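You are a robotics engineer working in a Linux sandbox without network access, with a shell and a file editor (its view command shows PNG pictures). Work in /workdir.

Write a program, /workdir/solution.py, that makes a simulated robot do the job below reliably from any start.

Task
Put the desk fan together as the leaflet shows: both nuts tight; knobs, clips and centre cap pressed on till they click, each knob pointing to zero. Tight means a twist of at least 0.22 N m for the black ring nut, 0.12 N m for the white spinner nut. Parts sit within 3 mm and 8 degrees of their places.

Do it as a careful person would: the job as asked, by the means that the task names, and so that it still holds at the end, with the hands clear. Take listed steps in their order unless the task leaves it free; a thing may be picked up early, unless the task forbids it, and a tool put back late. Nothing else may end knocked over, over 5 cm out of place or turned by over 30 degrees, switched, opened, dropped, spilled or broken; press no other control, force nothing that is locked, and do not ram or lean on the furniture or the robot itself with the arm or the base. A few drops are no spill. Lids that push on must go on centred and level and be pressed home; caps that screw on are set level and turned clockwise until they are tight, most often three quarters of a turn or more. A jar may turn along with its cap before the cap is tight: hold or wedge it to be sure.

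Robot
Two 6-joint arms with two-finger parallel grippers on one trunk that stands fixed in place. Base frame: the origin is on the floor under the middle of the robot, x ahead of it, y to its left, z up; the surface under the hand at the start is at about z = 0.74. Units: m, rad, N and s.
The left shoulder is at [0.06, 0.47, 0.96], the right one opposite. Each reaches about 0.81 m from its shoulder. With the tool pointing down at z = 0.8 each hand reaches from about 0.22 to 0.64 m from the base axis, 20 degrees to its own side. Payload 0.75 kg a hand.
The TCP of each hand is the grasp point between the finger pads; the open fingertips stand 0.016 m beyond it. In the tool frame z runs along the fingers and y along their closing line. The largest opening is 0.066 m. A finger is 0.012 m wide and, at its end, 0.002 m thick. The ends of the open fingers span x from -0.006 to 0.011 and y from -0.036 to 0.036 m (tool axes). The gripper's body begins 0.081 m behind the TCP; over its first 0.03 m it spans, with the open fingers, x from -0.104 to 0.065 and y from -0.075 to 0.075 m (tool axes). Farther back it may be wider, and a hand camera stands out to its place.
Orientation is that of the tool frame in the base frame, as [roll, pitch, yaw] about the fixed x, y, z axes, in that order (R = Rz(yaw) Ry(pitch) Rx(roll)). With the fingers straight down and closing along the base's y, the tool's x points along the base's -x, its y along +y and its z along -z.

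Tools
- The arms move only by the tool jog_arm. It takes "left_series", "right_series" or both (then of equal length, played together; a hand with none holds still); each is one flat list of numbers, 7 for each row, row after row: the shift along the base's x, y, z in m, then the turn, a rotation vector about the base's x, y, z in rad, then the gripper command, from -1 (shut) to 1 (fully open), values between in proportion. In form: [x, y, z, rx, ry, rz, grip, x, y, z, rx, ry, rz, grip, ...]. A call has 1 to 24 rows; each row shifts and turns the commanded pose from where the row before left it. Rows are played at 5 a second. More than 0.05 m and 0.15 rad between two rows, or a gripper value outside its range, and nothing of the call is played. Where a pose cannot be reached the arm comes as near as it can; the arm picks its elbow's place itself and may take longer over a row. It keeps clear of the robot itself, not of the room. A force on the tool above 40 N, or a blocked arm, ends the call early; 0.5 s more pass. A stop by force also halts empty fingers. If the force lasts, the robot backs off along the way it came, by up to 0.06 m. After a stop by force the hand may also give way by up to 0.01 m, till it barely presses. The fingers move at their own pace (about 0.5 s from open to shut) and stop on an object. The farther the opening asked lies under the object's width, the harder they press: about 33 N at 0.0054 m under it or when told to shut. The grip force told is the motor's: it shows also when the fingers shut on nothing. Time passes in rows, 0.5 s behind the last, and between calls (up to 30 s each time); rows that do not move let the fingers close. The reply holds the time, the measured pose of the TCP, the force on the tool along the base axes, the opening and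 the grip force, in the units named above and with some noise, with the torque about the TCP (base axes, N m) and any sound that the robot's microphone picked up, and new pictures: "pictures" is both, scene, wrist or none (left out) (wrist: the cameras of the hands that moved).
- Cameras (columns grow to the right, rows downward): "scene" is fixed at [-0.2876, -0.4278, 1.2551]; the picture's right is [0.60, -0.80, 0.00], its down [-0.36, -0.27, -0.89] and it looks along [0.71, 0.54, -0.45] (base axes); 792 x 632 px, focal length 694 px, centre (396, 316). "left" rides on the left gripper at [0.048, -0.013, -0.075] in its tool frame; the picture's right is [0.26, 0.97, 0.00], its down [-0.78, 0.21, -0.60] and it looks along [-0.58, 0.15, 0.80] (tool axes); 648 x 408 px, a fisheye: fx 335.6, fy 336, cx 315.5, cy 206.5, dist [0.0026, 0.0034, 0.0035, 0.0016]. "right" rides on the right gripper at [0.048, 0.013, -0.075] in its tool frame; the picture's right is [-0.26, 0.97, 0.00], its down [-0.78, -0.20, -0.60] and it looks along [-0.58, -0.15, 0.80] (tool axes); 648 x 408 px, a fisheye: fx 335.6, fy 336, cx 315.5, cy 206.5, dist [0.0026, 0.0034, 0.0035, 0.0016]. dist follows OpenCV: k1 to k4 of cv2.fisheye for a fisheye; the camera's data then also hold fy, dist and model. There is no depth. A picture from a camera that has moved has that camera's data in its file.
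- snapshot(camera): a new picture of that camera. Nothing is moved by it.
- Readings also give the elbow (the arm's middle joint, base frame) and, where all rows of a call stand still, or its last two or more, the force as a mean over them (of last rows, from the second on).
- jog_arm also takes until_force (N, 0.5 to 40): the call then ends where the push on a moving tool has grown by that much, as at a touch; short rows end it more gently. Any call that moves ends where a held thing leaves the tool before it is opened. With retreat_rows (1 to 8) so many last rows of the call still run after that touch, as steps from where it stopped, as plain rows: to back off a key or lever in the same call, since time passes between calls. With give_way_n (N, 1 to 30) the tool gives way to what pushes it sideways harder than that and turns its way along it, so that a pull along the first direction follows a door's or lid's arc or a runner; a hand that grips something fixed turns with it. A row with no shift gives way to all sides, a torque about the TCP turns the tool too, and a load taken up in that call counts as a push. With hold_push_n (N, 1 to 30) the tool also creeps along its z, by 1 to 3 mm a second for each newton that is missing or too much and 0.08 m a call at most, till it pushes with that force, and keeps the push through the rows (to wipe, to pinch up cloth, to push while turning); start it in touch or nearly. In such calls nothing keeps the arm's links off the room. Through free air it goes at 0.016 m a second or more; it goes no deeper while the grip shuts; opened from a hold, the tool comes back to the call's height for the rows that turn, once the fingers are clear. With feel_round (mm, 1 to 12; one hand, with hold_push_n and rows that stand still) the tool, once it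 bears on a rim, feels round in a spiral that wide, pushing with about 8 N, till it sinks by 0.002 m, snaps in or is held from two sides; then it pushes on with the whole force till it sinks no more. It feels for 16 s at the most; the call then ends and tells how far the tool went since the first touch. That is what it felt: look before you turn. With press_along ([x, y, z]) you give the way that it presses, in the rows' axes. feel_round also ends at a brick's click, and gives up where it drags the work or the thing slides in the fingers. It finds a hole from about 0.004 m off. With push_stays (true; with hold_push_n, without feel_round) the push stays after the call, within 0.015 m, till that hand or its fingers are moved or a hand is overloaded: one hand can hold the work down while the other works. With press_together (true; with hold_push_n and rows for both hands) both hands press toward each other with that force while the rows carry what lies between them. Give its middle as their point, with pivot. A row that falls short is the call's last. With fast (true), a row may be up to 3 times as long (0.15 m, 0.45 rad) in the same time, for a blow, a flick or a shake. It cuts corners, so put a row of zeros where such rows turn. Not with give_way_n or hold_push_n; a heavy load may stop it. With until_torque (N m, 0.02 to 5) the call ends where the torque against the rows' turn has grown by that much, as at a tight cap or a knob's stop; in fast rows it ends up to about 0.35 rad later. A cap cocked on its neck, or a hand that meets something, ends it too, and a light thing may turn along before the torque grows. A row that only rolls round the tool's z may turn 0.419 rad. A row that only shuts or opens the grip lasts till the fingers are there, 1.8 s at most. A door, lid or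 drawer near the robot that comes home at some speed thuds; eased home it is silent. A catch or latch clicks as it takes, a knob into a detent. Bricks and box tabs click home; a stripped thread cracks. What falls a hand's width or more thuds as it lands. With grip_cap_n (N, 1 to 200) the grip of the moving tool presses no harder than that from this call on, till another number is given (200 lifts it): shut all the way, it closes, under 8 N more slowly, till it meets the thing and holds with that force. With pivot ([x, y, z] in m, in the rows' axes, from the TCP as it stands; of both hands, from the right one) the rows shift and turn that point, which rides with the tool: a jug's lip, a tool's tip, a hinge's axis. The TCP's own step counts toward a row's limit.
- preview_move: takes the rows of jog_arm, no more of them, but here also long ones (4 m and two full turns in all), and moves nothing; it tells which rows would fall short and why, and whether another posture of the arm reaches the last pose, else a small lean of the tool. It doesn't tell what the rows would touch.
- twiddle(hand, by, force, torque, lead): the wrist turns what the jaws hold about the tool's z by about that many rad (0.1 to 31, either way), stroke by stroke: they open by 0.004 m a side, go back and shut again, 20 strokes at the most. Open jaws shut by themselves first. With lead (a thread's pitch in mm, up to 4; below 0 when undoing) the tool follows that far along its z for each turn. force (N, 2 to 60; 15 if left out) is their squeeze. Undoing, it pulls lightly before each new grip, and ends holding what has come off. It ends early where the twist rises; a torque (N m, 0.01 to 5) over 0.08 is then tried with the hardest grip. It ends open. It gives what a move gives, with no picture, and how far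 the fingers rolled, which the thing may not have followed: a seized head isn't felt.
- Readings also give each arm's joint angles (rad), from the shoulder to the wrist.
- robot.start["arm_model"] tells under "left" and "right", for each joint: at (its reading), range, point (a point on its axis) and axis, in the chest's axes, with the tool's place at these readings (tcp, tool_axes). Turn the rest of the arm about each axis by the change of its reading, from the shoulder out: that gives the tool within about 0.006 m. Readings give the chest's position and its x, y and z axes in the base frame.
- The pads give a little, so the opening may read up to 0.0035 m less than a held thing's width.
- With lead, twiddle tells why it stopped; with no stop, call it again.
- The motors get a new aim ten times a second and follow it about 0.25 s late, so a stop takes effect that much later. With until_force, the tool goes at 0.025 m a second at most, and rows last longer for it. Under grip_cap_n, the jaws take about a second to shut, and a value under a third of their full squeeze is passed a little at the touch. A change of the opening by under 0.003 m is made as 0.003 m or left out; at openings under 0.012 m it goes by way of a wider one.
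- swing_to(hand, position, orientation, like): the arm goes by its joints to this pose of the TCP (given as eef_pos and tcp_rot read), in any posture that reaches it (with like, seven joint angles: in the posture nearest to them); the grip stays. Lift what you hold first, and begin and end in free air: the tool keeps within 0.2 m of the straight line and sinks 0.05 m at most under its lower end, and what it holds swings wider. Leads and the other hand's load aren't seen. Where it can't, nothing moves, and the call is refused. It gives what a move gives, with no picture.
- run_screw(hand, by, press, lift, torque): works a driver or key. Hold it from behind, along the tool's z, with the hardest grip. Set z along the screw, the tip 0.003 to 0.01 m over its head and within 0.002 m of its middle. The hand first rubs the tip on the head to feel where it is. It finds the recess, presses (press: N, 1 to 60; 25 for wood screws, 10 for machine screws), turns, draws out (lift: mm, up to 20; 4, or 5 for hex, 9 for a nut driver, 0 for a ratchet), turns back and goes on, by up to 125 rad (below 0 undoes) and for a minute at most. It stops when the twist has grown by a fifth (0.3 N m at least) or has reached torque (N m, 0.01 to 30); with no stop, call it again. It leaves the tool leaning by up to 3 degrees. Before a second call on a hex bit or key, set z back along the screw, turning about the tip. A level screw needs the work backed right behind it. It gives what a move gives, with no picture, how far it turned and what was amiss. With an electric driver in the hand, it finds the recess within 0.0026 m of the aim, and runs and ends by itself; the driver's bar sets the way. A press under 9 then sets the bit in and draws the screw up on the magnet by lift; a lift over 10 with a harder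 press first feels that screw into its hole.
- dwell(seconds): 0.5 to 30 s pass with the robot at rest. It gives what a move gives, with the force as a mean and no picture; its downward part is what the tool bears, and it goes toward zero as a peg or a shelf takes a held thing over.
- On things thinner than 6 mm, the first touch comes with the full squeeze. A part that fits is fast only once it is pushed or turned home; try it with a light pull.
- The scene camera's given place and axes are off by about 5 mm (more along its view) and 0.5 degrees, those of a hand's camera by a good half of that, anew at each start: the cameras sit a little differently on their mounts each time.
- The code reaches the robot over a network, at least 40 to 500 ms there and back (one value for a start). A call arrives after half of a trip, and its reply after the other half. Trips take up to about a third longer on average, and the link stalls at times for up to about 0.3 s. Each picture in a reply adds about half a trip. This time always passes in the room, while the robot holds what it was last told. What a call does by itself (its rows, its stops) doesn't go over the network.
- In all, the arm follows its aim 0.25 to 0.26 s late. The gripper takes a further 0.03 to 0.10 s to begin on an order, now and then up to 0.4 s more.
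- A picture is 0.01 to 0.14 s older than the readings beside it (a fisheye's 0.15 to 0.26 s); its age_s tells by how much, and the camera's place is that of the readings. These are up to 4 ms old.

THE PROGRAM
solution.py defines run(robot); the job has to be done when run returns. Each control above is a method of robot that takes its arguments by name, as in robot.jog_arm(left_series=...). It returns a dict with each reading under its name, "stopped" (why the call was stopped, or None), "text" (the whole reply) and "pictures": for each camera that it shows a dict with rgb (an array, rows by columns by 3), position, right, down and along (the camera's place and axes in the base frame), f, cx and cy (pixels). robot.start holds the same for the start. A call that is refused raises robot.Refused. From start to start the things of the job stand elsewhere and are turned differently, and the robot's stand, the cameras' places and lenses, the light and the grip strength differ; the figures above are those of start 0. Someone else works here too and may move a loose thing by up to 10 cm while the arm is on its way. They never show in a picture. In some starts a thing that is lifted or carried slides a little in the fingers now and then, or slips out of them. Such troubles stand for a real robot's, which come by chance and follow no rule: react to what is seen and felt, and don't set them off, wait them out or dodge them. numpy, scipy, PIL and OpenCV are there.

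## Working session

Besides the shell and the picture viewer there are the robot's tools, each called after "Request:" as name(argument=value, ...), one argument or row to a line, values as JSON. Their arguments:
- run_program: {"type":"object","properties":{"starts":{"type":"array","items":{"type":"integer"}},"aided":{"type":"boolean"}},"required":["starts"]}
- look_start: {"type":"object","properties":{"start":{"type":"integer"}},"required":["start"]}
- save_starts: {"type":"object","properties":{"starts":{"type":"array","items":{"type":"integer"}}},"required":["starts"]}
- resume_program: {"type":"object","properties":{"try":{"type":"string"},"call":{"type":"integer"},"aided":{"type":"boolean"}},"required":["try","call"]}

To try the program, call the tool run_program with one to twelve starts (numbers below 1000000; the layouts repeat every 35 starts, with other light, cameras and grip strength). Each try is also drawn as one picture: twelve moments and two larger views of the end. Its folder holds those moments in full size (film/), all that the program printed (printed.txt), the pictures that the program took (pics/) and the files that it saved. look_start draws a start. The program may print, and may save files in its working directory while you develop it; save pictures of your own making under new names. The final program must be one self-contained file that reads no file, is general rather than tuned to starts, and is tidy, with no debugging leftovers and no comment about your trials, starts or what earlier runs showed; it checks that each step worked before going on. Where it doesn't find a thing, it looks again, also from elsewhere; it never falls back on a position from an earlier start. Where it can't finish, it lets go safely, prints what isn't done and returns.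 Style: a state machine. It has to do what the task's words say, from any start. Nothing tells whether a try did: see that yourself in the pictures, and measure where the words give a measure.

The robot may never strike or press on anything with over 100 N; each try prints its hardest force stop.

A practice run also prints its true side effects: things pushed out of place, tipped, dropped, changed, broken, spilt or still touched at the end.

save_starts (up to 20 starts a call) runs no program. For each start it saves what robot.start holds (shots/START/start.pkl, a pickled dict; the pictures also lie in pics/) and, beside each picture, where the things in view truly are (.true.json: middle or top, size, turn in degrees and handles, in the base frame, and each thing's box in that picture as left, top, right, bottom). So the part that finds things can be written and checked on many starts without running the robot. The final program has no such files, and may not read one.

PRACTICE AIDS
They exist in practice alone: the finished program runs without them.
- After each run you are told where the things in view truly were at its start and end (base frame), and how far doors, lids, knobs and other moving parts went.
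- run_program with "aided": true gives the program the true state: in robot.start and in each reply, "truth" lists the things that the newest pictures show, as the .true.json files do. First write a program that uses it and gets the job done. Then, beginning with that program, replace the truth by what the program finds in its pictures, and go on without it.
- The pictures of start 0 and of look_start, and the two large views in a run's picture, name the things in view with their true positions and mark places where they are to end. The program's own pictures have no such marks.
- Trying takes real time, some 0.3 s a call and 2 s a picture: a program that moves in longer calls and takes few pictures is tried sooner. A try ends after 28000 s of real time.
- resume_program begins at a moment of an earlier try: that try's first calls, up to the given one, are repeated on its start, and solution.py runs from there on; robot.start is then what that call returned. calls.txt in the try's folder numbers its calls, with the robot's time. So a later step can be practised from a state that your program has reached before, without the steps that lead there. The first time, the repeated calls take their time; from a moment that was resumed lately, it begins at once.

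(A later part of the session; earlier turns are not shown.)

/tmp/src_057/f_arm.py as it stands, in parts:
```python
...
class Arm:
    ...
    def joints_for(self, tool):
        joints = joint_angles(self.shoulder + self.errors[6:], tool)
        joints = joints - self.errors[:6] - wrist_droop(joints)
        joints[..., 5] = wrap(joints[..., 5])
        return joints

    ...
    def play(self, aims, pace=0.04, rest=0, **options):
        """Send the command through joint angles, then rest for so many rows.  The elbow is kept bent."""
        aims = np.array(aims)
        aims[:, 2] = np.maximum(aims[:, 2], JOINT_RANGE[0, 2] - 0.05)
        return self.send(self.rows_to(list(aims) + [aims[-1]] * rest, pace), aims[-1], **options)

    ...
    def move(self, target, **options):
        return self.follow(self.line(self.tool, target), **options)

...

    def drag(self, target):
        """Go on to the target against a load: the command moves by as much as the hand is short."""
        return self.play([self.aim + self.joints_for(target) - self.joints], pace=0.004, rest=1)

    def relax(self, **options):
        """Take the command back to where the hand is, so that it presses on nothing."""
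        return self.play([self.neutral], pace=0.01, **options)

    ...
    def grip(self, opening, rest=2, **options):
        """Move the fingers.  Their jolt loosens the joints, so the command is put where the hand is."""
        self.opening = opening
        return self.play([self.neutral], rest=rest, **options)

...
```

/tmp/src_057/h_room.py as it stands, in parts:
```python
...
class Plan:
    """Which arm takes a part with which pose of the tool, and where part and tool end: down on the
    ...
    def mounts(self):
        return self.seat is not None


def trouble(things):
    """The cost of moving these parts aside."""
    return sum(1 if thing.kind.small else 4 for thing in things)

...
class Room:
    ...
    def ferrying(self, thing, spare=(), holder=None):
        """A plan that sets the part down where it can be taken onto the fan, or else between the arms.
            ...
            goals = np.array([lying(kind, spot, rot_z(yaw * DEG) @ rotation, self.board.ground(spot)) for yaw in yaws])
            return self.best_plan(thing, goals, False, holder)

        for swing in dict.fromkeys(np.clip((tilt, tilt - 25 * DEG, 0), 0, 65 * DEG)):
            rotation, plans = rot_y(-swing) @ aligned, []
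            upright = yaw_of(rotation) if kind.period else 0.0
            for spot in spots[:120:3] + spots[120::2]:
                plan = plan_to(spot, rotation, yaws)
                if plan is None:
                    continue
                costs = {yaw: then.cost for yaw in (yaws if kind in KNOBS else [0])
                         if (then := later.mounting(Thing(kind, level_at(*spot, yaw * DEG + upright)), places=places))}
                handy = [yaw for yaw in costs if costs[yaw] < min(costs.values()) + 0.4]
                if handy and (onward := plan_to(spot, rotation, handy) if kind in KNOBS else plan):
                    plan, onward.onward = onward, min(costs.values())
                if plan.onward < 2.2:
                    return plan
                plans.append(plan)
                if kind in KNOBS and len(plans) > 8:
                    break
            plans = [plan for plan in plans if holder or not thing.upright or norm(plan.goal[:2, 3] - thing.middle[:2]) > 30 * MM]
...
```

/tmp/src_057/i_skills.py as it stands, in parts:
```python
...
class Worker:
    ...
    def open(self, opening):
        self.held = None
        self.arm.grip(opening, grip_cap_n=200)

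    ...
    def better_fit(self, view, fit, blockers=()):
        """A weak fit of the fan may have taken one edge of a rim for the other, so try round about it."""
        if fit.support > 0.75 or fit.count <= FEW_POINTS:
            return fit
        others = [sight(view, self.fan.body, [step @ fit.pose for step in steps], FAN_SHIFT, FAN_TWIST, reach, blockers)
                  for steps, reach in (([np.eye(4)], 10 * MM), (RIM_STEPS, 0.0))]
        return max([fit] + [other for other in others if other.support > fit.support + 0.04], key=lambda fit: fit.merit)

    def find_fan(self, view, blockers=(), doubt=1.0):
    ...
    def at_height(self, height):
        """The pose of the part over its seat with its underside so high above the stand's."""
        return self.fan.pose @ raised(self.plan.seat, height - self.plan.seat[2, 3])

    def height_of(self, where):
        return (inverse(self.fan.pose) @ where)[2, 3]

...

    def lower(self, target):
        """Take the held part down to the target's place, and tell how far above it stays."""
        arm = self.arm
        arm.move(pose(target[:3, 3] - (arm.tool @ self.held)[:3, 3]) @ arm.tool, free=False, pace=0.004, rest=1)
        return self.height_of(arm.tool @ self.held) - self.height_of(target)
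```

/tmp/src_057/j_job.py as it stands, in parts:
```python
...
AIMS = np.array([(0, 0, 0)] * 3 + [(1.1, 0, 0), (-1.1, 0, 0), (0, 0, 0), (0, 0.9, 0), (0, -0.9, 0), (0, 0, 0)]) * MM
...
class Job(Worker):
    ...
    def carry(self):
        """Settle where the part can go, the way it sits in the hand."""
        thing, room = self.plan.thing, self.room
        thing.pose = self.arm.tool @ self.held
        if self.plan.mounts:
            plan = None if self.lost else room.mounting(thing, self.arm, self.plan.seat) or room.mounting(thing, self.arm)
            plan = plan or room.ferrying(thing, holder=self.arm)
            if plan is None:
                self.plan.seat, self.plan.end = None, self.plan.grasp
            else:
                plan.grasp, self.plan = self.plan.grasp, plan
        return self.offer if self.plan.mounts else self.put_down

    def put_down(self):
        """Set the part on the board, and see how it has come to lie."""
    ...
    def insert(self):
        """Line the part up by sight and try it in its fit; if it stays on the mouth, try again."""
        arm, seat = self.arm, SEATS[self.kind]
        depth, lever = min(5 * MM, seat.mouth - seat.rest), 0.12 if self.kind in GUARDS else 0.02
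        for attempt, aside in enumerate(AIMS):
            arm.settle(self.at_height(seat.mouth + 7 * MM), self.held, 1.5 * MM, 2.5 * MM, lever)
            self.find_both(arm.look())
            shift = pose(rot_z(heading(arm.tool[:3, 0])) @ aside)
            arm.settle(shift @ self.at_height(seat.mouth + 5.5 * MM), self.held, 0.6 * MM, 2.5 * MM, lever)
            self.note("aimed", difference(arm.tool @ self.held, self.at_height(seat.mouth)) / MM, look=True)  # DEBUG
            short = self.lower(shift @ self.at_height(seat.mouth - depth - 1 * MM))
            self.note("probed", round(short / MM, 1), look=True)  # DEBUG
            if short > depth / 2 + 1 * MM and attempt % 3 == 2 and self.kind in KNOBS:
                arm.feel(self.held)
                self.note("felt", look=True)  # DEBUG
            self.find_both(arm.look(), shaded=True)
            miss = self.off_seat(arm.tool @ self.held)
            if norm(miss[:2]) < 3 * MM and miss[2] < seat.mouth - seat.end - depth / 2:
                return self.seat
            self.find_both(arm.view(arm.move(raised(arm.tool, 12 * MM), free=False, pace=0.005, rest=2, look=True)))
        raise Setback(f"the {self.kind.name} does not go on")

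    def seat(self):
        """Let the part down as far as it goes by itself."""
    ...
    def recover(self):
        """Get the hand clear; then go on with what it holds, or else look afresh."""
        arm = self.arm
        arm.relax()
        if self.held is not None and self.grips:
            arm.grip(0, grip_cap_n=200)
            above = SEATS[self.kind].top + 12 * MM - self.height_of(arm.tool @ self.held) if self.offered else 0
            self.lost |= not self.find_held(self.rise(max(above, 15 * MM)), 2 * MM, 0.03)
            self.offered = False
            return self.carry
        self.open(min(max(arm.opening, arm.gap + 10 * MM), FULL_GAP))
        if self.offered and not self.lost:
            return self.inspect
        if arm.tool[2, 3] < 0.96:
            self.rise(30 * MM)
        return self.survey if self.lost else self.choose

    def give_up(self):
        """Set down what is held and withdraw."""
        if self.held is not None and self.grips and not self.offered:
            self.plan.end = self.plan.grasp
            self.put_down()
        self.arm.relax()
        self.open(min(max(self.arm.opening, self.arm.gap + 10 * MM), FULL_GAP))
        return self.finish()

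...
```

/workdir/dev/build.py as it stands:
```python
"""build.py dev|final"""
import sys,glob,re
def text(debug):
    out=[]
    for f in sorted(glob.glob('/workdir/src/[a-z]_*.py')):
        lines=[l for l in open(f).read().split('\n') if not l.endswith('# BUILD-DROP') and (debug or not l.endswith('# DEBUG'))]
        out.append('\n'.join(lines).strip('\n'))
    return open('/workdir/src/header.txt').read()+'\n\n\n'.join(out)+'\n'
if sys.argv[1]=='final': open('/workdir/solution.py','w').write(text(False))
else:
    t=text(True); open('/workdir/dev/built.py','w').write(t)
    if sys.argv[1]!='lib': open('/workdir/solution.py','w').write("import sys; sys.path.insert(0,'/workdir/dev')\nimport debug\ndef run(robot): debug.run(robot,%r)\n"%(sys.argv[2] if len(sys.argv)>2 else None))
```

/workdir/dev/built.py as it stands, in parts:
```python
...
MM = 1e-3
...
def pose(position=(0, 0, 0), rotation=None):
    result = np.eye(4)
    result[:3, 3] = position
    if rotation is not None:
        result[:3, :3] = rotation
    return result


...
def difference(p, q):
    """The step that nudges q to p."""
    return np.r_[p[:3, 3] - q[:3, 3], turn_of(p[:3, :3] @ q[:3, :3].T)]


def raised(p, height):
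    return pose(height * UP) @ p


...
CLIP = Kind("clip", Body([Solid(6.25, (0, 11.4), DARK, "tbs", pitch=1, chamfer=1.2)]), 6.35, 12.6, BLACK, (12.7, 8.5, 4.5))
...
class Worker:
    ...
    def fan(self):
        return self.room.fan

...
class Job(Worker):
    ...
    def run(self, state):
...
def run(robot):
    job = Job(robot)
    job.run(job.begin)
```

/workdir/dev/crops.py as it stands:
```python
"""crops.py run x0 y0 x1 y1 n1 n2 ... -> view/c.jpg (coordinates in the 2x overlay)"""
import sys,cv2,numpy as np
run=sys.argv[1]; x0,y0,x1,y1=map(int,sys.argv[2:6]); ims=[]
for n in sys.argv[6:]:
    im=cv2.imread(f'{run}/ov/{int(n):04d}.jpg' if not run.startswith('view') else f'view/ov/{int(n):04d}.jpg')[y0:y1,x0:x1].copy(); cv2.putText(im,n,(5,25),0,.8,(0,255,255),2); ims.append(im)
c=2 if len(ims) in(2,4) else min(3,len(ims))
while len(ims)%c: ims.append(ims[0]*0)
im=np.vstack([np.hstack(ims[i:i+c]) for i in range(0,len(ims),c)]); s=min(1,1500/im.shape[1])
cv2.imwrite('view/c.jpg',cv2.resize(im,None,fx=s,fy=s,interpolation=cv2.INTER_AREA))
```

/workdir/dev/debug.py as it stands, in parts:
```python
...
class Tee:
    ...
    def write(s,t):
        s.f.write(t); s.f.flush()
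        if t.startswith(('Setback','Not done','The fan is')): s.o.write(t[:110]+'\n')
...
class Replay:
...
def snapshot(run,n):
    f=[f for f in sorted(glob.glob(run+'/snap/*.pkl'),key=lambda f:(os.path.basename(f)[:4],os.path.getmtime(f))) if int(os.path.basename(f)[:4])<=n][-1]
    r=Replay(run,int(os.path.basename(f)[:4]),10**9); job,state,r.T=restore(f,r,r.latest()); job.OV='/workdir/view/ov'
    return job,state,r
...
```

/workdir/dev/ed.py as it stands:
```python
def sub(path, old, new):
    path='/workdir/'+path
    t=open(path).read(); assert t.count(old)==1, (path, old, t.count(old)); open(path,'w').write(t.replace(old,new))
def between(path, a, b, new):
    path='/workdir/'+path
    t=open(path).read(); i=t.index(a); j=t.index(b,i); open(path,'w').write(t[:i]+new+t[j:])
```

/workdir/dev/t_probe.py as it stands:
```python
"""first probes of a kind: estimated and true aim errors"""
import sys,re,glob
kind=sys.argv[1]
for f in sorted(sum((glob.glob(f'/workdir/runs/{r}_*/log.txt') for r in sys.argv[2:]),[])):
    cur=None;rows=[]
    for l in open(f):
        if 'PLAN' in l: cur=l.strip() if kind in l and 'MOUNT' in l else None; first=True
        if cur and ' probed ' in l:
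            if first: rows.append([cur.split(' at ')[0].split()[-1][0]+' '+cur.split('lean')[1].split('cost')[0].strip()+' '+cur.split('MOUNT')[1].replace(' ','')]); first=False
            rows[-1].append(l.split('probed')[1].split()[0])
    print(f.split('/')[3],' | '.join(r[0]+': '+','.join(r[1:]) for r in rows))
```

```bash
cd /workdir; python dev/t_probe.py clip 044 045 046 047 048 | tr '|' '\n' | grep "," | cut -c1-150; echo; for k in knob "white guard" "ring" spacer propeller spinner teal cap; do echo $k $(python dev/t_probe.py "$k" 047 048 057 | tr '|' '\n' | grep -c ":") $(python dev/t_probe.py "$k" 047 048 057 | tr '|' '\n' | grep "," | sed 's/.*: //' | tr '\n' ' '); done
```

```text
045_start100 r -0 [59.6-59.6]: -0.6,-1.4 
 l 40 [-59.659.6]: 6.2,6.7,6.6,6.8,6.8,6.3,6.1,4.9,6.5
 l 10 [-59.659.6]: 8.5,8.3
 r 30 [59.659.6]: 6.5,0.3
 r 20 [59.659.6]: -1.3,0.4,9.6,5.7,6.1,5.8,12.2,-0.5,0.3 
045_start107 r 10 [59.6-59.6]: -1.3,0.3 
 l 40 [-59.659.6]: 7.0,6.8,1.2 
 r -0 [59.659.6]: 0.2,0.4 
 r -0 [-59.6-59.6]: 5.0,-0.3 
 r -0 [59.6-59.6]: 7.3,-0.8 
 r 30 [59.659.6]: 5.6,0.3 
 l 40 [-59.659.6]: 7.6,7.1,1.1
 r 20 [-59.659.6]: 3.6,0.7,4.3,4.7,0.0
 l 30 [-59.659.6]: 6.4,1.1 
 l 30 [-59.659.6]: 6.3,1.0
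 r -0 [-59.6-59.6]: 5.6,-0.7 
 l 30 [-59.659.6]: 6.5,0.5
 l 30 [-59.6-59.6]: 8.3,7.3,8.5,0.8 
 r -0 [59.659.6]: 3.6,-0.5
 l 30 [-59.6-59.6]: 5.3,1.3 
 l 30 [-59.659.6]: 5.1,1.0 
 l 30 [-59.6-59.6]: 6.1,2.1
 l 30 [-59.659.6]: 5.8,0.2
 r 10 [59.659.6]: 4.6,0.3 
 l 40 [-59.659.6]: 8.4,8.0,7.9,6.2,5.1,0.7
 r -0 [59.659.6]: 0.8,0.7,0.2,1.2,0.2,-0.1,-0.0,1.2,0.1,0.6 
048_start126 r 10 [59.6-59.6]: 3.4,-1.0 
 l 48 [-59.659.6]: 6.2,1.8 
 l 30 [-59.6-59.6]: 5.6,1.8

knob 55 6.9,-0.3 6.6,-0.3 7.2,8.1,7.4 5.8,-1.0 6.2,1.4 5.8,6.9,-0.6 7.5,-0.5 8.2,8.4,1.3
white guard 25 3.9,1.2 3.3,1.3 2.6,2.5,-0.1 2.7,0.2 2.9,2.6,2.4,2.4,2.1,0.3 2.0,0.8 1.9,3.0,2.1,3.2,-0.1 2.6,1.1 4.3,0.2 3.4,2.6,3.1,3.7,1.8
ring 24 3.7,-1.8 3.6,-0.2 3.2,0.1
spacer 24 3.4,0.1
propeller 24 4.9,-0.1 5.1,4.5,3.7,5.0,2.6
spinner 24 3.8,1.4 5.3,1.5 3.5,3.4,1.0
teal 24 4.2,6.2,-0.5 4.8,4.7,2.8 5.9,-0.7 5.3,4.8,5.5,2.1 6.4,5.9,4.5,3.1,8.6,8.6,7.7,8.7,0.4 7.4,7.1,0.7 5.5,1.0 5.9,-0.3
cap 22 5.7,2.3 5.8,1.7 6.4,-1.0 1.0,-1.0
```

```bash
cd /workdir; python - <<'EOF'
import sys; sys.path.insert(0,'dev')
from ed import *
between('src/f_arm.py','    def drag(self, target):','    def relax(','''    def drag(self, *targets):
        """Go on through the targets against a load or friction: the command moves by as much as the hand is short."""
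        return self.play([self.aim + self.joints_for(target) - self.joints for target in targets], pace=0.004, rest=1)

''')
s=open('src/i_skills.py').read()
s=s[:s.index('    def lower(self, target):')]+'''    def lower(self, target, *steps):
        """Take the held part down to the target's place, and tell how far above it stays.  The steps are
        heights above the target: it halts at the first, and makes up for its drift by the next."""
        arm = self.arm
        end = pose(target[:3, 3] - (arm.tool @ self.held)[:3, 3]) @ arm.tool
        first, *others = (raised(end, height) for height in (*steps, 0))
        arm.move(first, free=False, pace=0.004, rest=1)
        if others:
            arm.drag(*others)
        return self.height_of(arm.tool @ self.held) - self.height_of(target)
'''
open('src/i_skills.py','w').write(s)
sub('src/j_job.py','''        for attempt, aside in enumerate(AIMS):
''','''        for attempt, aside in enumerate(AIMS[:2] if self.kind is CLIP else AIMS):
''')
sub('src/j_job.py','''        """Line the part up by sight and try it in its fit; if it stays on the mouth, try again."""''',
'''        """Line the part up by sight and try it in its fit; if it stays on the mouth, try again.  Each miss
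        tilts a clip in the fingers, which does not show, so it gets few tries with one grip."""''')
sub('src/j_job.py','shift @ self.at_height(seat.mouth + 5.5 * MM), self.held, 0.6 * MM','shift @ self.at_height(seat.mouth + 7.5 * MM), self.held, 0.6 * MM')
sub('src/j_job.py','self.lower(shift @ self.at_height(seat.mouth - depth - 1 * MM))','self.lower(shift @ self.at_height(seat.mouth - depth - 1 * MM), depth + 4.5 * MM, depth + 2 * MM)')
sub('src/j_job.py','''                self.plan.seat, self.plan.end = None, self.plan.grasp
''','''                self.plan.turn_back()
''')
sub('src/j_job.py','''            self.plan.end = self.plan.grasp
            self.put_down()''','''            self.plan.turn_back()
            self.put_down()''')
sub('src/j_job.py','''            self.offered = False
            return self.carry''','''            if self.offered and not self.lost:
                self.plan.turn_back()
            self.offered = False
            return self.carry''')
sub('src/j_job.py','''        """Get the hand clear; then go on with what it holds, or else look afresh."""''','''        """Get the hand clear; then go on with what it holds, or else look afresh.  A part that has failed
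        at its seat is put back for a fresh grip."""''')
sub('src/h_room.py','''        return self.seat is not None
''','''        return self.seat is not None

    def turn_back(self):
        """Let the part end where it was taken from."""
        self.seat, self.end = None, self.grasp
''')
EOF
python dev/build.py lib; grep -n "plan\.goal\|plan\.end\|plan\.seat" src/*.py | cut -c1-170
```

```text
src/h_room.py:326:            plan.seat = inverse(self.fan.pose) @ plan.goal
src/h_room.py:379:            plans = [plan for plan in plans if holder or not thing.upright or norm(plan.goal[:2, 3] - thing.middle[:2]) > 30 * MM]
src/h_room.py:382:                           + 10 * max(norm(plan.goal[:3, 3] - arm.shoulder) for arm in self.arms))
src/i_skills.py:203:        return self.fan.pose @ raised(self.plan.seat, height - self.plan.seat[2, 3])
src/i_skills.py:210:        return difference(inverse(self.fan.pose) @ where, self.plan.seat)
src/j_job.py:80:        self.travel(self.at_height(SEATS[self.kind].top + 8 * MM) @ inverse(plan.goal) @ plan.end)
src/j_job.py:103:        view = self.look_from(raised(self.plan.end, seat.mouth - seat.end + 6 * MM))
src/j_job.py:143:        for where in self.plan.goal:
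src/j_job.py:147:            arm.drag(self.plan.goal[-1] @ inverse(stand.pose) @ arm.tool)
src/j_job.py:162:            plan = None if self.lost else room.mounting(thing, self.arm, self.plan.seat) or room.mounting(thing, self.arm)
src/j_job.py:172:        arm, thing, end, board = self.arm, self.plan.thing, self.plan.end, self.room.board
src/j_job.py:356:            self.fan.parts.append(Thing(kind, self.plan.seat))
src/j_job.py:371:        return self.take(plan.thing.pose @ inverse(plan.goal) @ plan.end)
```

```bash
cd /workdir; python - <<'EOF'
import sys; sys.path.insert(0,'dev')
from ed import *
sub('src/h_room.py','''    def turn_back(self):
        """Let the part end where it was taken from."""
        self.seat, self.end = None, self.grasp
''','''    def turned_back(self):
        """The plan that puts the part back where it was taken from."""
        return Plan(self.thing, self.arm, self.grasp, self.goal, self.grasp, self.cost)
''')
s=open('src/j_job.py').read()
s=s.replace('self.plan.turn_back()','self.plan = self.plan.turned_back()')
s=s.replace('''            if plan is None:
                self.plan = self.plan.turned_back()
            else:
                plan.grasp, self.plan = self.plan.grasp, plan
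''','''            plan = plan or self.plan.turned_back()
            plan.grasp, self.plan = self.plan.grasp, plan
''')
s=s.replace('''            plan = plan or room.ferrying(thing, holder=self.arm)
            plan = plan or self.plan.turned_back()
''','''            plan = plan or room.ferrying(thing, holder=self.arm) or self.plan.turned_back()
''')
open('src/j_job.py','w').write(s)
EOF
python dev/build.py dev; sed -n '/def carry/,/def put_down/p' src/j_job.py; cat solution.py; for s in 132 142 141; do echo == $s; grep -n "Setback" runs/057_start$s/log.txt; done
```

```text
    def carry(self):
        """Settle where the part can go, the way it sits in the hand."""
        thing, room = self.plan.thing, self.room
        thing.pose = self.arm.tool @ self.held
        if self.plan.mounts:
            plan = None if self.lost else room.mounting(thing, self.arm, self.plan.seat) or room.mounting(thing, self.arm)
            plan = plan or room.ferrying(thing, holder=self.arm) or self.plan.turned_back()
            plan.grasp, self.plan = self.plan.grasp, plan
        return self.offer if self.plan.mounts else self.put_down

    def put_down(self):
import sys; sys.path.insert(0,'/workdir/dev')
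import debug
def run(robot): debug.run(robot,None)
== 132
129:Setback in step 'approach': the white guard is not where it was
342:Setback in step 'inspect': the spinner nut is not in its place
358:Setback in step 'inspect': the spinner nut is not in its place
== 142
463:Setback in step 'insert': the clip does not go on
492:Setback in step 'insert': the clip does not show between the fingers
640:Setback in step 'choose': there is no way to get the centre cap to its place
669:Setback in step 'press': the hand slides off the centre cap's seat
686:Setback in step 'press': the hand slides off the centre cap's seat
== 141
474:Setback in step 'approach': the clip is not where it was
480:Setback in step 'survey': not all parts are in sight
487:Setback in step 'choose': there is no way to get the clip to its place
```

```bash
cd /workdir; grep -n -B22 -A3 "Setback in step 'inspect'" runs/057_start132/log.txt | cut -c1-190 | head -70
```

```text
320-[512]   loose sup 0.84/68 d [-0.9  0.9  0.3 -0.  -0.2 -0. ] at [301.9 216.8 747.5] yaw -0 tilt 0 TRUE [304. 214. 755.] yaw -68.0 tilt 0
321-[512] == take t=1268 cpu=198
322-[517]   shut [ 0.9  0.3 19.5] F=[-3.2  3.1 -0.1] gap=22.7 
323-[518]   held sup 0.77/40 d [ 0.3  1.   0.6 -0.4  0.2 -0. ]  
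324-[518] == offer t=1278 cpu=198
325-[520]   held sup 0.77/39 d [ 0.1  0.  -0.1 -0.1  0.1  0. ]  
326-[520]   fan sup 0.79/178 d [-3.6  2.2 -0.7 -0.   0.3 -0.2] part-seat [ 1.9 -2.8 22.6  0.5 -0.2 -0. ] TRUE-seat [ 2.  -3.2 23.2] yaw 0 tilt 0
327-[520] == insert t=1285 cpu=199
328-[522]   held sup 0.78/38 d [ 0.   0.  -0.1 -0.1 -0.   0. ]  
329-[522]   fan sup 0.81/172 d [-0.1  0.4  0.1  0.2  0.1 -0.1] part-seat [-0.1 -0.8 16.  -0.2  0.1 -0.1] TRUE-seat [ 0.  -1.2 16.2] yaw 0 tilt 1
330-[523]   aimed [ 0.4  0.   6.7 -1.9 -1.7  0.6] F=[-1.7  1.5 -1. ] gap=22.7 TRUE-seat [ 1.  -0.2 16.2] yaw 0 tilt 0
331-[524]   probed 0.2 F=[ 3.8 -6.3 11.6] gap=22.7 TRUE-seat [ 0.  -0.2  7.2] yaw 0 tilt 0
332-[525]   held sup 0.82/40 d [ 0.1 -1.3  0.7  0.2 -0.3 -0. ]  
333-[525]   fan sup 0.79/170 d [ 0.8 -2.1 -0.1 -0.3 -0.3 -0.5] part-seat [0.1 0.3 7.1 0.4 0.  0.4] TRUE-seat [ 0.  -0.2  7.2] yaw 0 tilt 0
334-[525]   seated 0.1 F=[ 3.8 -6.3 11.6] gap=22.7 TRUE-seat [ 0.  -0.2  7.2] yaw 0 tilt 0
335-[525] == catch_thread t=1291 cpu=199
336-[528]   first stroke F=[ 0.5  1.  10.2] gap=22.9 TRUE-seat [ 0.3 -1.8  7.2] yaw 0 tilt 1
337-[531]   fan sup 0.49/173 d [ 5.4  6.1  2.6 -0.5 -0.4  0.1]  
338-[531]   on fan sup 0.18/68 d [ 0.1  0.1  6.7 -0.   0.  -0. ]  TRUE-seat [0.3 0.2 6.2] yaw 0 tilt 0
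339-[531] == inspect t=1307 cpu=200
340-[532]   fan sup 0.49/192 d [ 1.2 -0.9  1.7 -0.5 -0.5  0.7]  
341-[532]   on fan sup 0.89/68 d [ 2.6  2.   3.6  0.5  1.  -0. ]  TRUE-seat [0.3 0.2 6.2] yaw 0 tilt 0
342:Setback in step 'inspect': the spinner nut is not in its place
343-[532] == recover t=1309 cpu=201
344-[535] == survey t=1314 cpu=201
345-[558]   turn sup 0.61/469 d [ 3.2  4.3 -4.   1.2  0.9  6.3]  
346-[558]   turn sup 0.63/447 d [ 3.2  0.8 -3.5  0.6  1.   6.1]  
347-[558]   turn sup 0.33/408 d [  5.2 -12.9  -4.3   1.3   1.3  44.3]  
348-[558]   turn sup 0.29/390 d [-20.9  53.3  -3.8   1.3   0.8  -1.7]  
349-[558]   turn sup 0.62/428 d [ 1.8  3.2 -3.4  0.6  0.9  6.1]  
350-[558]   turn sup 0.48/405 d [ 2.8  6.9 -4.8  0.1  0.9  6.2]  
351-[558]   turn sup 0.46/445 d [ 4.6  6.6 -6.8  0.1  1.6  5.8]  
352-[558]   turn sup 0.31/472 d [ 9.   7.5 -6.3  1.   1.2  2.1]  
353-   stand [357.8  14.1] -78 things tea(512,-403) cen(332,-294) cli(290,-460) cli(288,-270) cli(643,-318) cli(402,130) 12
354-[558] == revisit t=1392 cpu=241
355-[559] == inspect t=1426 cpu=241
356-[560]   fan sup 0.53/185 d [-1.1 -0.6  3.5 -1.4  0.8  2.9]  
357-[560]   on fan sup 0.29/68 d [-0.3  0.9 10.6 -0.1 -0.3  0. ]  TRUE-seat [0.3 0.2 6.2] yaw 0 tilt 0
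358:Setback in step 'inspect': the spinner nut is not in its place
359-[560] == recover t=1428 cpu=241
360-[563] == survey t=1433 cpu=241
361-[586]   turn sup 0.61/472 d [ 1.4  3.9 -4.1  1.9 -0.8 -2.7]  
```

```bash
cd /workdir; python dev/crops.py runs/057_start132 0 0 1296 816 525 531 532 560; sed -n 361,385p runs/057_start132/log.txt | cut -c1-170
```

```text
[586]   turn sup 0.61/472 d [ 1.4  3.9 -4.1  1.9 -0.8 -2.7]  
[586]   turn sup 0.42/443 d [ 7.5 -5.3 -6.3  2.8  0.1 -5.9]  
[586]   turn sup 0.33/419 d [  3.8 -14.6  -3.9   2.2  -0.7   4.7]  
[586]   turn sup 0.29/389 d [-23.1  52.6  -4.4   2.1  -0.6   4.2]  
[586]   turn sup 0.33/430 d [-3.9  7.5 -3.2  1.7 -0.5  1.1]  
[586]   turn sup 0.47/410 d [ 2.4 14.3 -7.3  1.1 -1.1 -4.1]  
[586]   turn sup 0.63/433 d [ 0.2  3.8 -3.9  1.7 -0.6 -2.8]  
[586]   turn sup 0.60/483 d [ 0.5  3.9 -3.7  2.  -0.7 -2.9]  
   stand [356.8  17.3] -78 things tea(512,-404) cen(332,-292) cli(287,-269) cli(643,-318) cli(402,128) cli(290,-460) 12
[589] == revisit t=1555 cpu=290
[591] == inspect t=1581 cpu=290
[592]   fan sup 0.78/180 d [-3.1  0.8 -0.6 -0.   0.2 -0.2]  
[592]   on fan sup 0.86/68 d [ 0.3 -0.3  8.3  2.  -0.  -0. ]  TRUE-seat [0.3 0.2 6.2] yaw 0 tilt 0
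[595]   fan sup 0.81/198 d [ 0.1  0.1  0.2  0.   0.2 -0.1]  
[595]   on fan sup 0.87/68 d [-0.1 -0.3  7.7  0.  -0.  -0. ]  TRUE-seat [0.3 0.2 6.2] yaw 0 tilt 0
[600]   closed 5.7 F=[ 1.  -0.8  0.4] gap=23.7 
[602]   stroke 2 142.2 2.49 F=[-1.7  4.2  1.4] gap=23.7 
[605]   fan sup 0.83/184 d [-0.   0.4 -0.1 -0.  -0.   0.2]  
[605]   on fan sup 0.67/68 d [-0.2 -0.2  5.8  0.  -0.  -0. ]  TRUE-seat [0.3 0.2 5.2] yaw 0 tilt 0
[610]   closed 6.9 F=[-0.9  0.9 -1.3] gap=23.0 
[614]   stroke 3 140.3 2.49 F=[-2.1  3.1  8.3] gap=22.9 
[617]   fan sup 0.82/183 d [-0.2  0.   0.1 -0.   0.   0.1]  
[617]   on fan sup 0.74/68 d [-0.3 -0.1  4.7  0.  -0.  -0. ]  TRUE-seat [ 0.3 -0.8  4.2] yaw 0 tilt 0
[620]   closed 6.2 F=[ 0.6 -0.7  0.6] gap=22.7 
[624]   stroke 4 139.2 2.49 F=[-0.5  0.2 10.7] gap=22.7 
```

View /workdir/view/c.jpg

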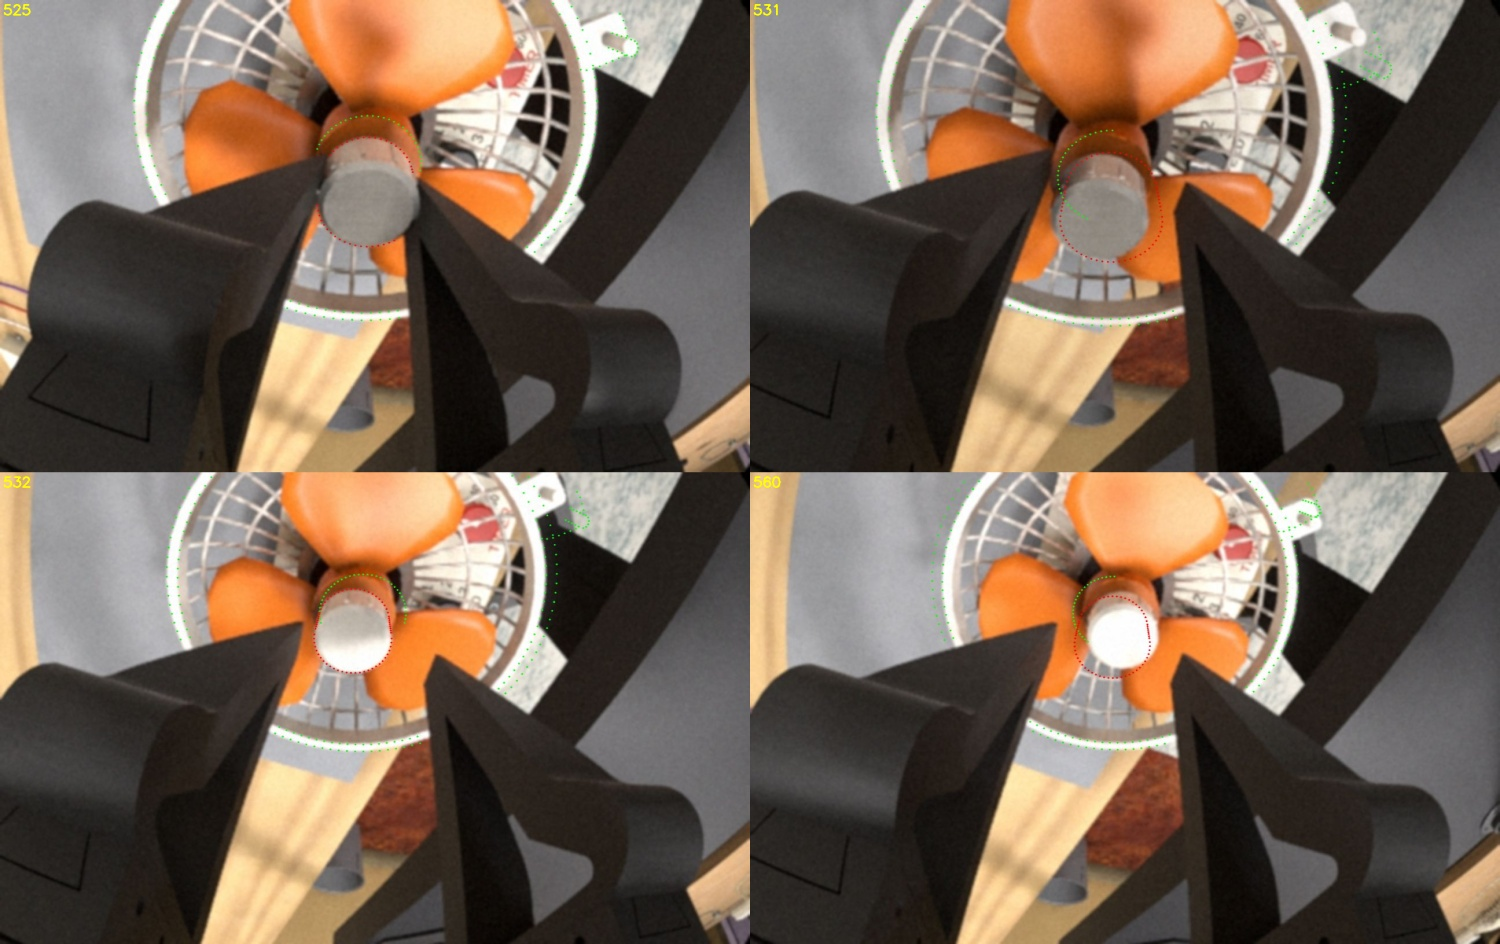

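```bash
cd /workdir; python dev/build.py lib; cat > /tmp/m.py <<'EOF'
import sys; sys.path.insert(0,'/workdir/dev')
from debug import *
import built
job,state,r=snapshot('runs/057_start132',528); r.until=531
orig=built.sight
def spy(view,body,guesses,*a,**k):
    for g in guesses:
        f=orig(view,body,[g],*a,**k); print('   ',len(guesses),a[2] if len(a)>2 else 0,round(f.support,2),f.count,difference(f.pose,job.fan.pose)*U)
    return orig(view,body,guesses,*a,**k)
built.sight=spy
print(state, job.fan.pose[:3,3]*1e3)
try: job.run(getattr(job,state))
except Replay.End as e: print(e)
for n in range(523,533):
    d=r.R[n][3]; print(n,[(t['centre'],t['yaw']) for t in d.get('truth',[]) if t['name'] in('desk fan stand','small white guard')],d.get('left_eef_pos'),d.get('left_contact_force'), {k:v.get('age_s') for k,v in d['pictures'].items()})
EOF
python /tmp/m.py
```

```text
regrip [348.1   8.1 747.2]
    1 0.0 0.21 179 [ 0.7 -0.4  0.2 -0.2  0.1 -0.7]
    1 0.01 0.48 173 [ 5.2  6.   2.7 -0.6 -0.3  0.2]
    6 0.0 0.26 178 [ 6.8 -0.5 -0.9 -0.6  0.1 -1.3]
    6 0.0 0.49 173 [ 5.4  6.1  2.6 -0.5 -0.4  0.1]
    6 0.0 0.22 159 [-1.6  4.9  1.4 -0.   0.2  0.3]
    6 0.0 0.23 178 [-4.7 -0.7 -1.1 -0.2  0.3  0.2]
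    6 0.0 0.21 181 [-2.3 -4.2 -0.4 -0.4  0.5 -1.3]
    6 0.0 0.23 179 [ 2.7 -5.3 -0.1 -0.4  0.2 -0.9]
[531]   fan sup 0.49/173 d [ 5.4  6.1  2.6 -0.5 -0.4  0.1]  
    1 0.0 0.18 68 [  -0.6    1.8  141.2    0.8   -1.9 -150. ]
[531]   on fan sup 0.18/68 d [ 0.1  0.1  6.7 -0.   0.  -0. ]  TRUE-seat [0.3 0.2 6.2] yaw 0 tilt 0
[531] == inspect t=1307 cpu=2
end
523 [([0.329, 0.004, 0.82], -87.0), ([0.351, 0.006, 0.86], -85.0)] [0.3483, 0.006, 0.9171] [-1.7, 1.5, -1.0] {}
524 [([0.33, 0.003, 0.82], -87.0), ([0.352, 0.004, 0.86], -85.0)] [0.3482, 0.0061, 0.9071] [3.8, -6.3, 11.6] {}
525 [([0.33, 0.003, 0.82], -87.0), ([0.352, 0.004, 0.86], -85.0)] None None {'left': 0.184}
526 [([0.33, 0.003, 0.82], -87.0), ([0.352, 0.004, 0.86], -85.0)] [0.3482, 0.0061, 0.9072] [3.4, -5.7, 2.8] {}
527 [([0.33, 0.003, 0.82], -87.0), ([0.352, 0.004, 0.86], -85.0)] [0.3482, 0.0061, 0.907] [-3.1, 3.9, 6.2] {}
528 [([0.336, 0.009, 0.821], -80.0), ([0.358, 0.012, 0.862], -78.0)] [0.3503, 0.0095, 0.9058] [0.5, 1.0, 10.2] {}
529 [([0.336, 0.009, 0.821], -80.0), ([0.358, 0.012, 0.862], -78.0)] [0.3503, 0.0099, 0.9058] [-0.2, 0.5, -1.1] {}
530 [([0.336, 0.01, 0.82], -80.0), ([0.358, 0.014, 0.86], -79.0)] [0.3507, 0.01, 0.9066] [0.9, -2.2, -0.1] {}
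531 [([0.336, 0.01, 0.82], -80.0), ([0.358, 0.014, 0.86], -79.0)] [0.3519, 0.0097, 0.9067] [6.6, -9.1, 1.0] {'left': 0.177}
532 [([0.336, 0.01, 0.82], -80.0), ([0.358, 0.014, 0.86], -79.0)] [0.3525, 0.0089, 0.9385] [4.0, -5.8, -2.7] {'left': 0.176}
```

```bash
cd /workdir; python - <<'EOF'
import sys; sys.path.insert(0,'dev')
from ed import *
sub('src/i_skills.py','''        return max([fit] + [other for other in others if other.support > fit.support + 0.04], key=lambda fit: fit.merit)
''','''        best = max([fit] + [other for other in others if other.support > fit.support + 0.04], key=lambda fit: fit.merit)
        return fit if best is fit else self.better_fit(view, best, blockers)
''')
EOF
python dev/build.py lib; python dev/debug.py runs/057_start132 528 531 | cut -c1-160; sed -n 632,720p runs/057_start142/log.txt | grep -v "held sup\|== \(choose\|approach\|take\)" | cut -c1-190
```

```text
[531]   fan sup 0.49/173 d [ 5.4  6.1  2.6 -0.5 -0.4  0.1]  
[531]   on fan sup 0.18/68 d [ 0.1  0.1  6.7 -0.   0.  -0. ]  TRUE-seat [0.3 0.2 6.2] yaw 0 tilt 0
[531] == inspect t=1307 cpu=2
end
[928] == tap t=2157 cpu=230
[934]   bear 8 F=[-1.4  1.6 11.6] gap=0.0 
[935] !! heard: snap
[935]   bear 14 F=[ 1.7 -0.6 14.9] gap=0.0 
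[939] == inspect t=2173 cpu=230
[940]   fan sup 0.81/191 d [-0.  -0.3 -0.6 -0.1  0.1 -0.2]  
[940]   on fan sup 0.74/41 d [-0.2 -1.  -0.   1.  -0.2 -0. ]  TRUE-seat [-0.4 -0.6 -0.3] yaw 0 tilt 0
Setback in step 'choose': there is no way to get the centre cap to its place
[940] == recover t=2175 cpu=230
[943] == survey t=2179 cpu=230
[966]   turn sup 0.71/169 d [-117.   -12.2    1.2   -0.2   -0.1    0.6]  
   stand [239.4 -13.7] -84 things cen(285,-368) 13
   PLAN centre cap right at [ 286.  -368.2] lean -0 cost 0.5 MOUNT [0. 0.]
[967] == rehearse t=2284 cpu=250
[968]   fan sup 0.54/227 d [-1.2  1.8 -2.2  0.1 -0.1  0.1]  
[969]   loose sup 0.75/180 d [-0.3  1.2  1.2  0.1 -0.1  0. ] at [ 285.7 -367.   749.3] yaw -0 tilt 0 TRUE [ 288. -367.  755.] yaw -128.0 tilt 0
[970]   loose sup 0.82/180 d [-0.9 -0.4  0.  -0.1  0.1 -0. ] at [ 284.8 -367.3  749.3] yaw -0 tilt 0 TRUE [ 288. -367.  755.] yaw -128.0 tilt 0
[979]   shut [ 2.4 -0.1 20. ] F=[0.7 1.2 0.1] gap=36.7 
[980] == offer t=2315 cpu=251
[981]   fan sup 0.58/200 d [ 0.4  0.3 -0.5  0.2 -0.1  0.1] part-seat [-2.5  5.  21.7 -1.1 -0.4  0.4] TRUE-seat [-119.9   -9.5   20.5] yaw 0 tilt 1
[981] == insert t=2321 cpu=251
[983]   fan sup 0.63/185 d [ 0.5  0.1  0.1  0.2 -0.1  0.2] part-seat [-0.5 -1.  16.6 -0.5 -0.  -0.5] TRUE-seat [-117.9  -16.5   15.5] yaw 0 tilt 1
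[988]   aimed [-0.   0.   7.8  1.6  4.3  3.1] F=[0.9 2.  0.1] gap=36.7 TRUE-seat [-116.9  -15.5   17.5] yaw 0 tilt 2
[989]   probed 1.0 F=[0.8 0.3 3.2] gap=36.7 TRUE-seat [-117.9  -17.5    4.5] yaw 0 tilt 2
[990]   fan sup 0.74/160 d [-0.1 -0.1  0.  -0.1 -0.1 -0.1] part-seat [-0.5 -2.2  5.2  0.1  0.6  0.2] TRUE-seat [-117.9  -17.5    4.5] yaw 0 tilt 2
[991]   seated -1.4 F=[-3.1 -8.5 -0.4] gap=36.7 TRUE-seat [-116.9  -15.5   -0.5] yaw 0 tilt 2
[991] == press t=2338 cpu=253
[992]   bear 4 F=[0.1 0.9 2. ] gap=36.7 
[993]   bear 8 F=[-2.6 -4.3  0.2] gap=36.7 
Setback in step 'press': the hand slides off the centre cap's seat
[993] == recover t=2341 cpu=253
[996] == offer t=2345 cpu=253
[997]   fan sup 0.65/188 d [ 0.2  0.1 -0.  -0.2 -0.1 -0.2] part-seat [ 2.3 -2.7 21.3  0.2 -0.2 -0.1] TRUE-seat [-115.9  -17.5   20.5] yaw 0 tilt 2
[997] == insert t=2348 cpu=253
[1000]   fan sup 0.62/196 d [ 0.   0.3 -0.3  0.2  0.   0.1] part-seat [ 0.1  0.8 18.8  0.3  0.7 -0.3] TRUE-seat [-117.9  -14.5   17.5] yaw 0 tilt 2
[1001]   aimed [-0.5 -0.3  5.4 -3.8 -1.5  4.1] F=[2.5 5.2 1.3] gap=36.7 TRUE-seat [-118.9  -15.5   14.5] yaw 0 tilt 2
[1002]   probed -1.0 F=[0.2 0.2 3.3] gap=36.7 TRUE-seat [-117.9  -15.5    2.5] yaw 0 tilt 2
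[1003]   fan sup 0.71/167 d [ 0.1  0.1 -0.1  0.   0.  -0. ] part-seat [-0.6 -0.2  3.4 -0.1 -0.1  0.1] TRUE-seat [-117.9  -15.5    2.5] yaw 0 tilt 2
[1004]   seated -2.6 F=[0.2 0.8 2.1] gap=36.7 TRUE-seat [-118.9  -16.5   -1.5] yaw 0 tilt 2
[1004] == press t=2358 cpu=254
[1005]   bear 4 F=[-0.1 -0.8  2. ] gap=36.7 
[1006]   bear 8 F=[0.3 0.1 3. ] gap=36.7 
Setback in step 'press': the hand slides off the centre cap's seat
[1006] == recover t=2361 cpu=254
[1009] == put_down t=2365 cpu=255
[1015]   loose sup 0.79/180 d [-0.   0.1 -0.3 -0.1 -0.4 -3.1] at [ 351.2 -148.7  747.6] yaw 0 tilt 0 TRUE [ 353. -148.  755.] yaw -126.0 tilt 0
[1015] == survey t=2377 cpu=255
[1039]   turn sup 0.70/276 d [117.7   9.5   3.6  -0.9   0.8  -0.3]  
   stand [357.   -1.5] -84 things cen(349,-147) 13
   PLAN centre cap right at [ 349.3 -147.4] lean -10 cost 0.7 MOUNT [0. 0.]
[1043] == rehearse t=2485 cpu=261
[1044]   fan sup 0.72/208 d [-3.1  0.3 -1.7 -0.9  0.2  0. ]  
[1046]   loose sup 0.84/180 d [ 3.7 -1.3 -0.1 -0.2 -0.8 -0. ] at [ 353.  -148.7  747.9] yaw -0 tilt 1 TRUE [ 353. -148.  755.] yaw -126.0 tilt 0
[1047]   loose sup 0.70/180 d [-3.2 -1.9  0.2 -0.6  1.  -0.2] at [ 349.7 -150.6  748.1] yaw -0 tilt 1 TRUE [ 353. -148.  755.] yaw -126.0 tilt 0
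[1058]   shut [ 1.2  0.9 18.1] F=[-1.4 -2.7  0. ] gap=35.9 
[1059] == offer t=2527 cpu=263
[1061]   fan sup 0.73/148 d [ 0.   0.3 -0.5  0.1  0.1  0.1] part-seat [ 0.2  0.  23.9 -0.1  0.2 -0.1] TRUE-seat [ 1.1  0.5 23.5] yaw 0 tilt 1
[1061] == insert t=2537 cpu=264
[1063]   fan sup 0.76/149 d [-0.1  0.2  0.   0.1  0.   0.1] part-seat [-0.7 -0.7 17.4 -0.1  0.5 -0.1] TRUE-seat [ 0.1 -0.5 16.5] yaw 0 tilt 1
[1066]   aimed [0.5 0.2 7.6 0.8 2.9 5.9] F=[3.5 6.2 1.1] gap=35.9 TRUE-seat [ 1.1  0.5 17.5] yaw 0 tilt 1
[1067]   probed -0.5 F=[0.  0.7 2.2] gap=35.9 TRUE-seat [0.1 0.5 3.5] yaw 0 tilt 1
[1068]   fan sup 0.75/149 d [-0.5  0.3 -0.1  0.1  0.2  0.1] part-seat [-0.6  0.1  4.  -0.1  0.6  0.5] TRUE-seat [0.1 0.5 3.5] yaw 0 tilt 1
[1069]   seated -0.7 F=[ 0.  -0.3  4.9] gap=35.9 TRUE-seat [0.1 0.5 0.5] yaw 0 tilt 1
[1069] == press t=2549 cpu=264
[1070]   bear 4 F=[0.6 1.5 7.6] gap=35.9 
[1071]   bear 8 F=[-4.  -7.  10.2] gap=35.9 
[1072]   bear 12 F=[-2.6 -4.2 14.6] gap=35.9 
[1073] !! heard: snap
[1073]   bear 16 F=[ 1.7  3.1 22.1] gap=35.9 
```

```bash
cd /workdir; python dev/crops.py runs/057_start142 0 0 1296 816 940 966 968 990
```

```text
(no output)
```

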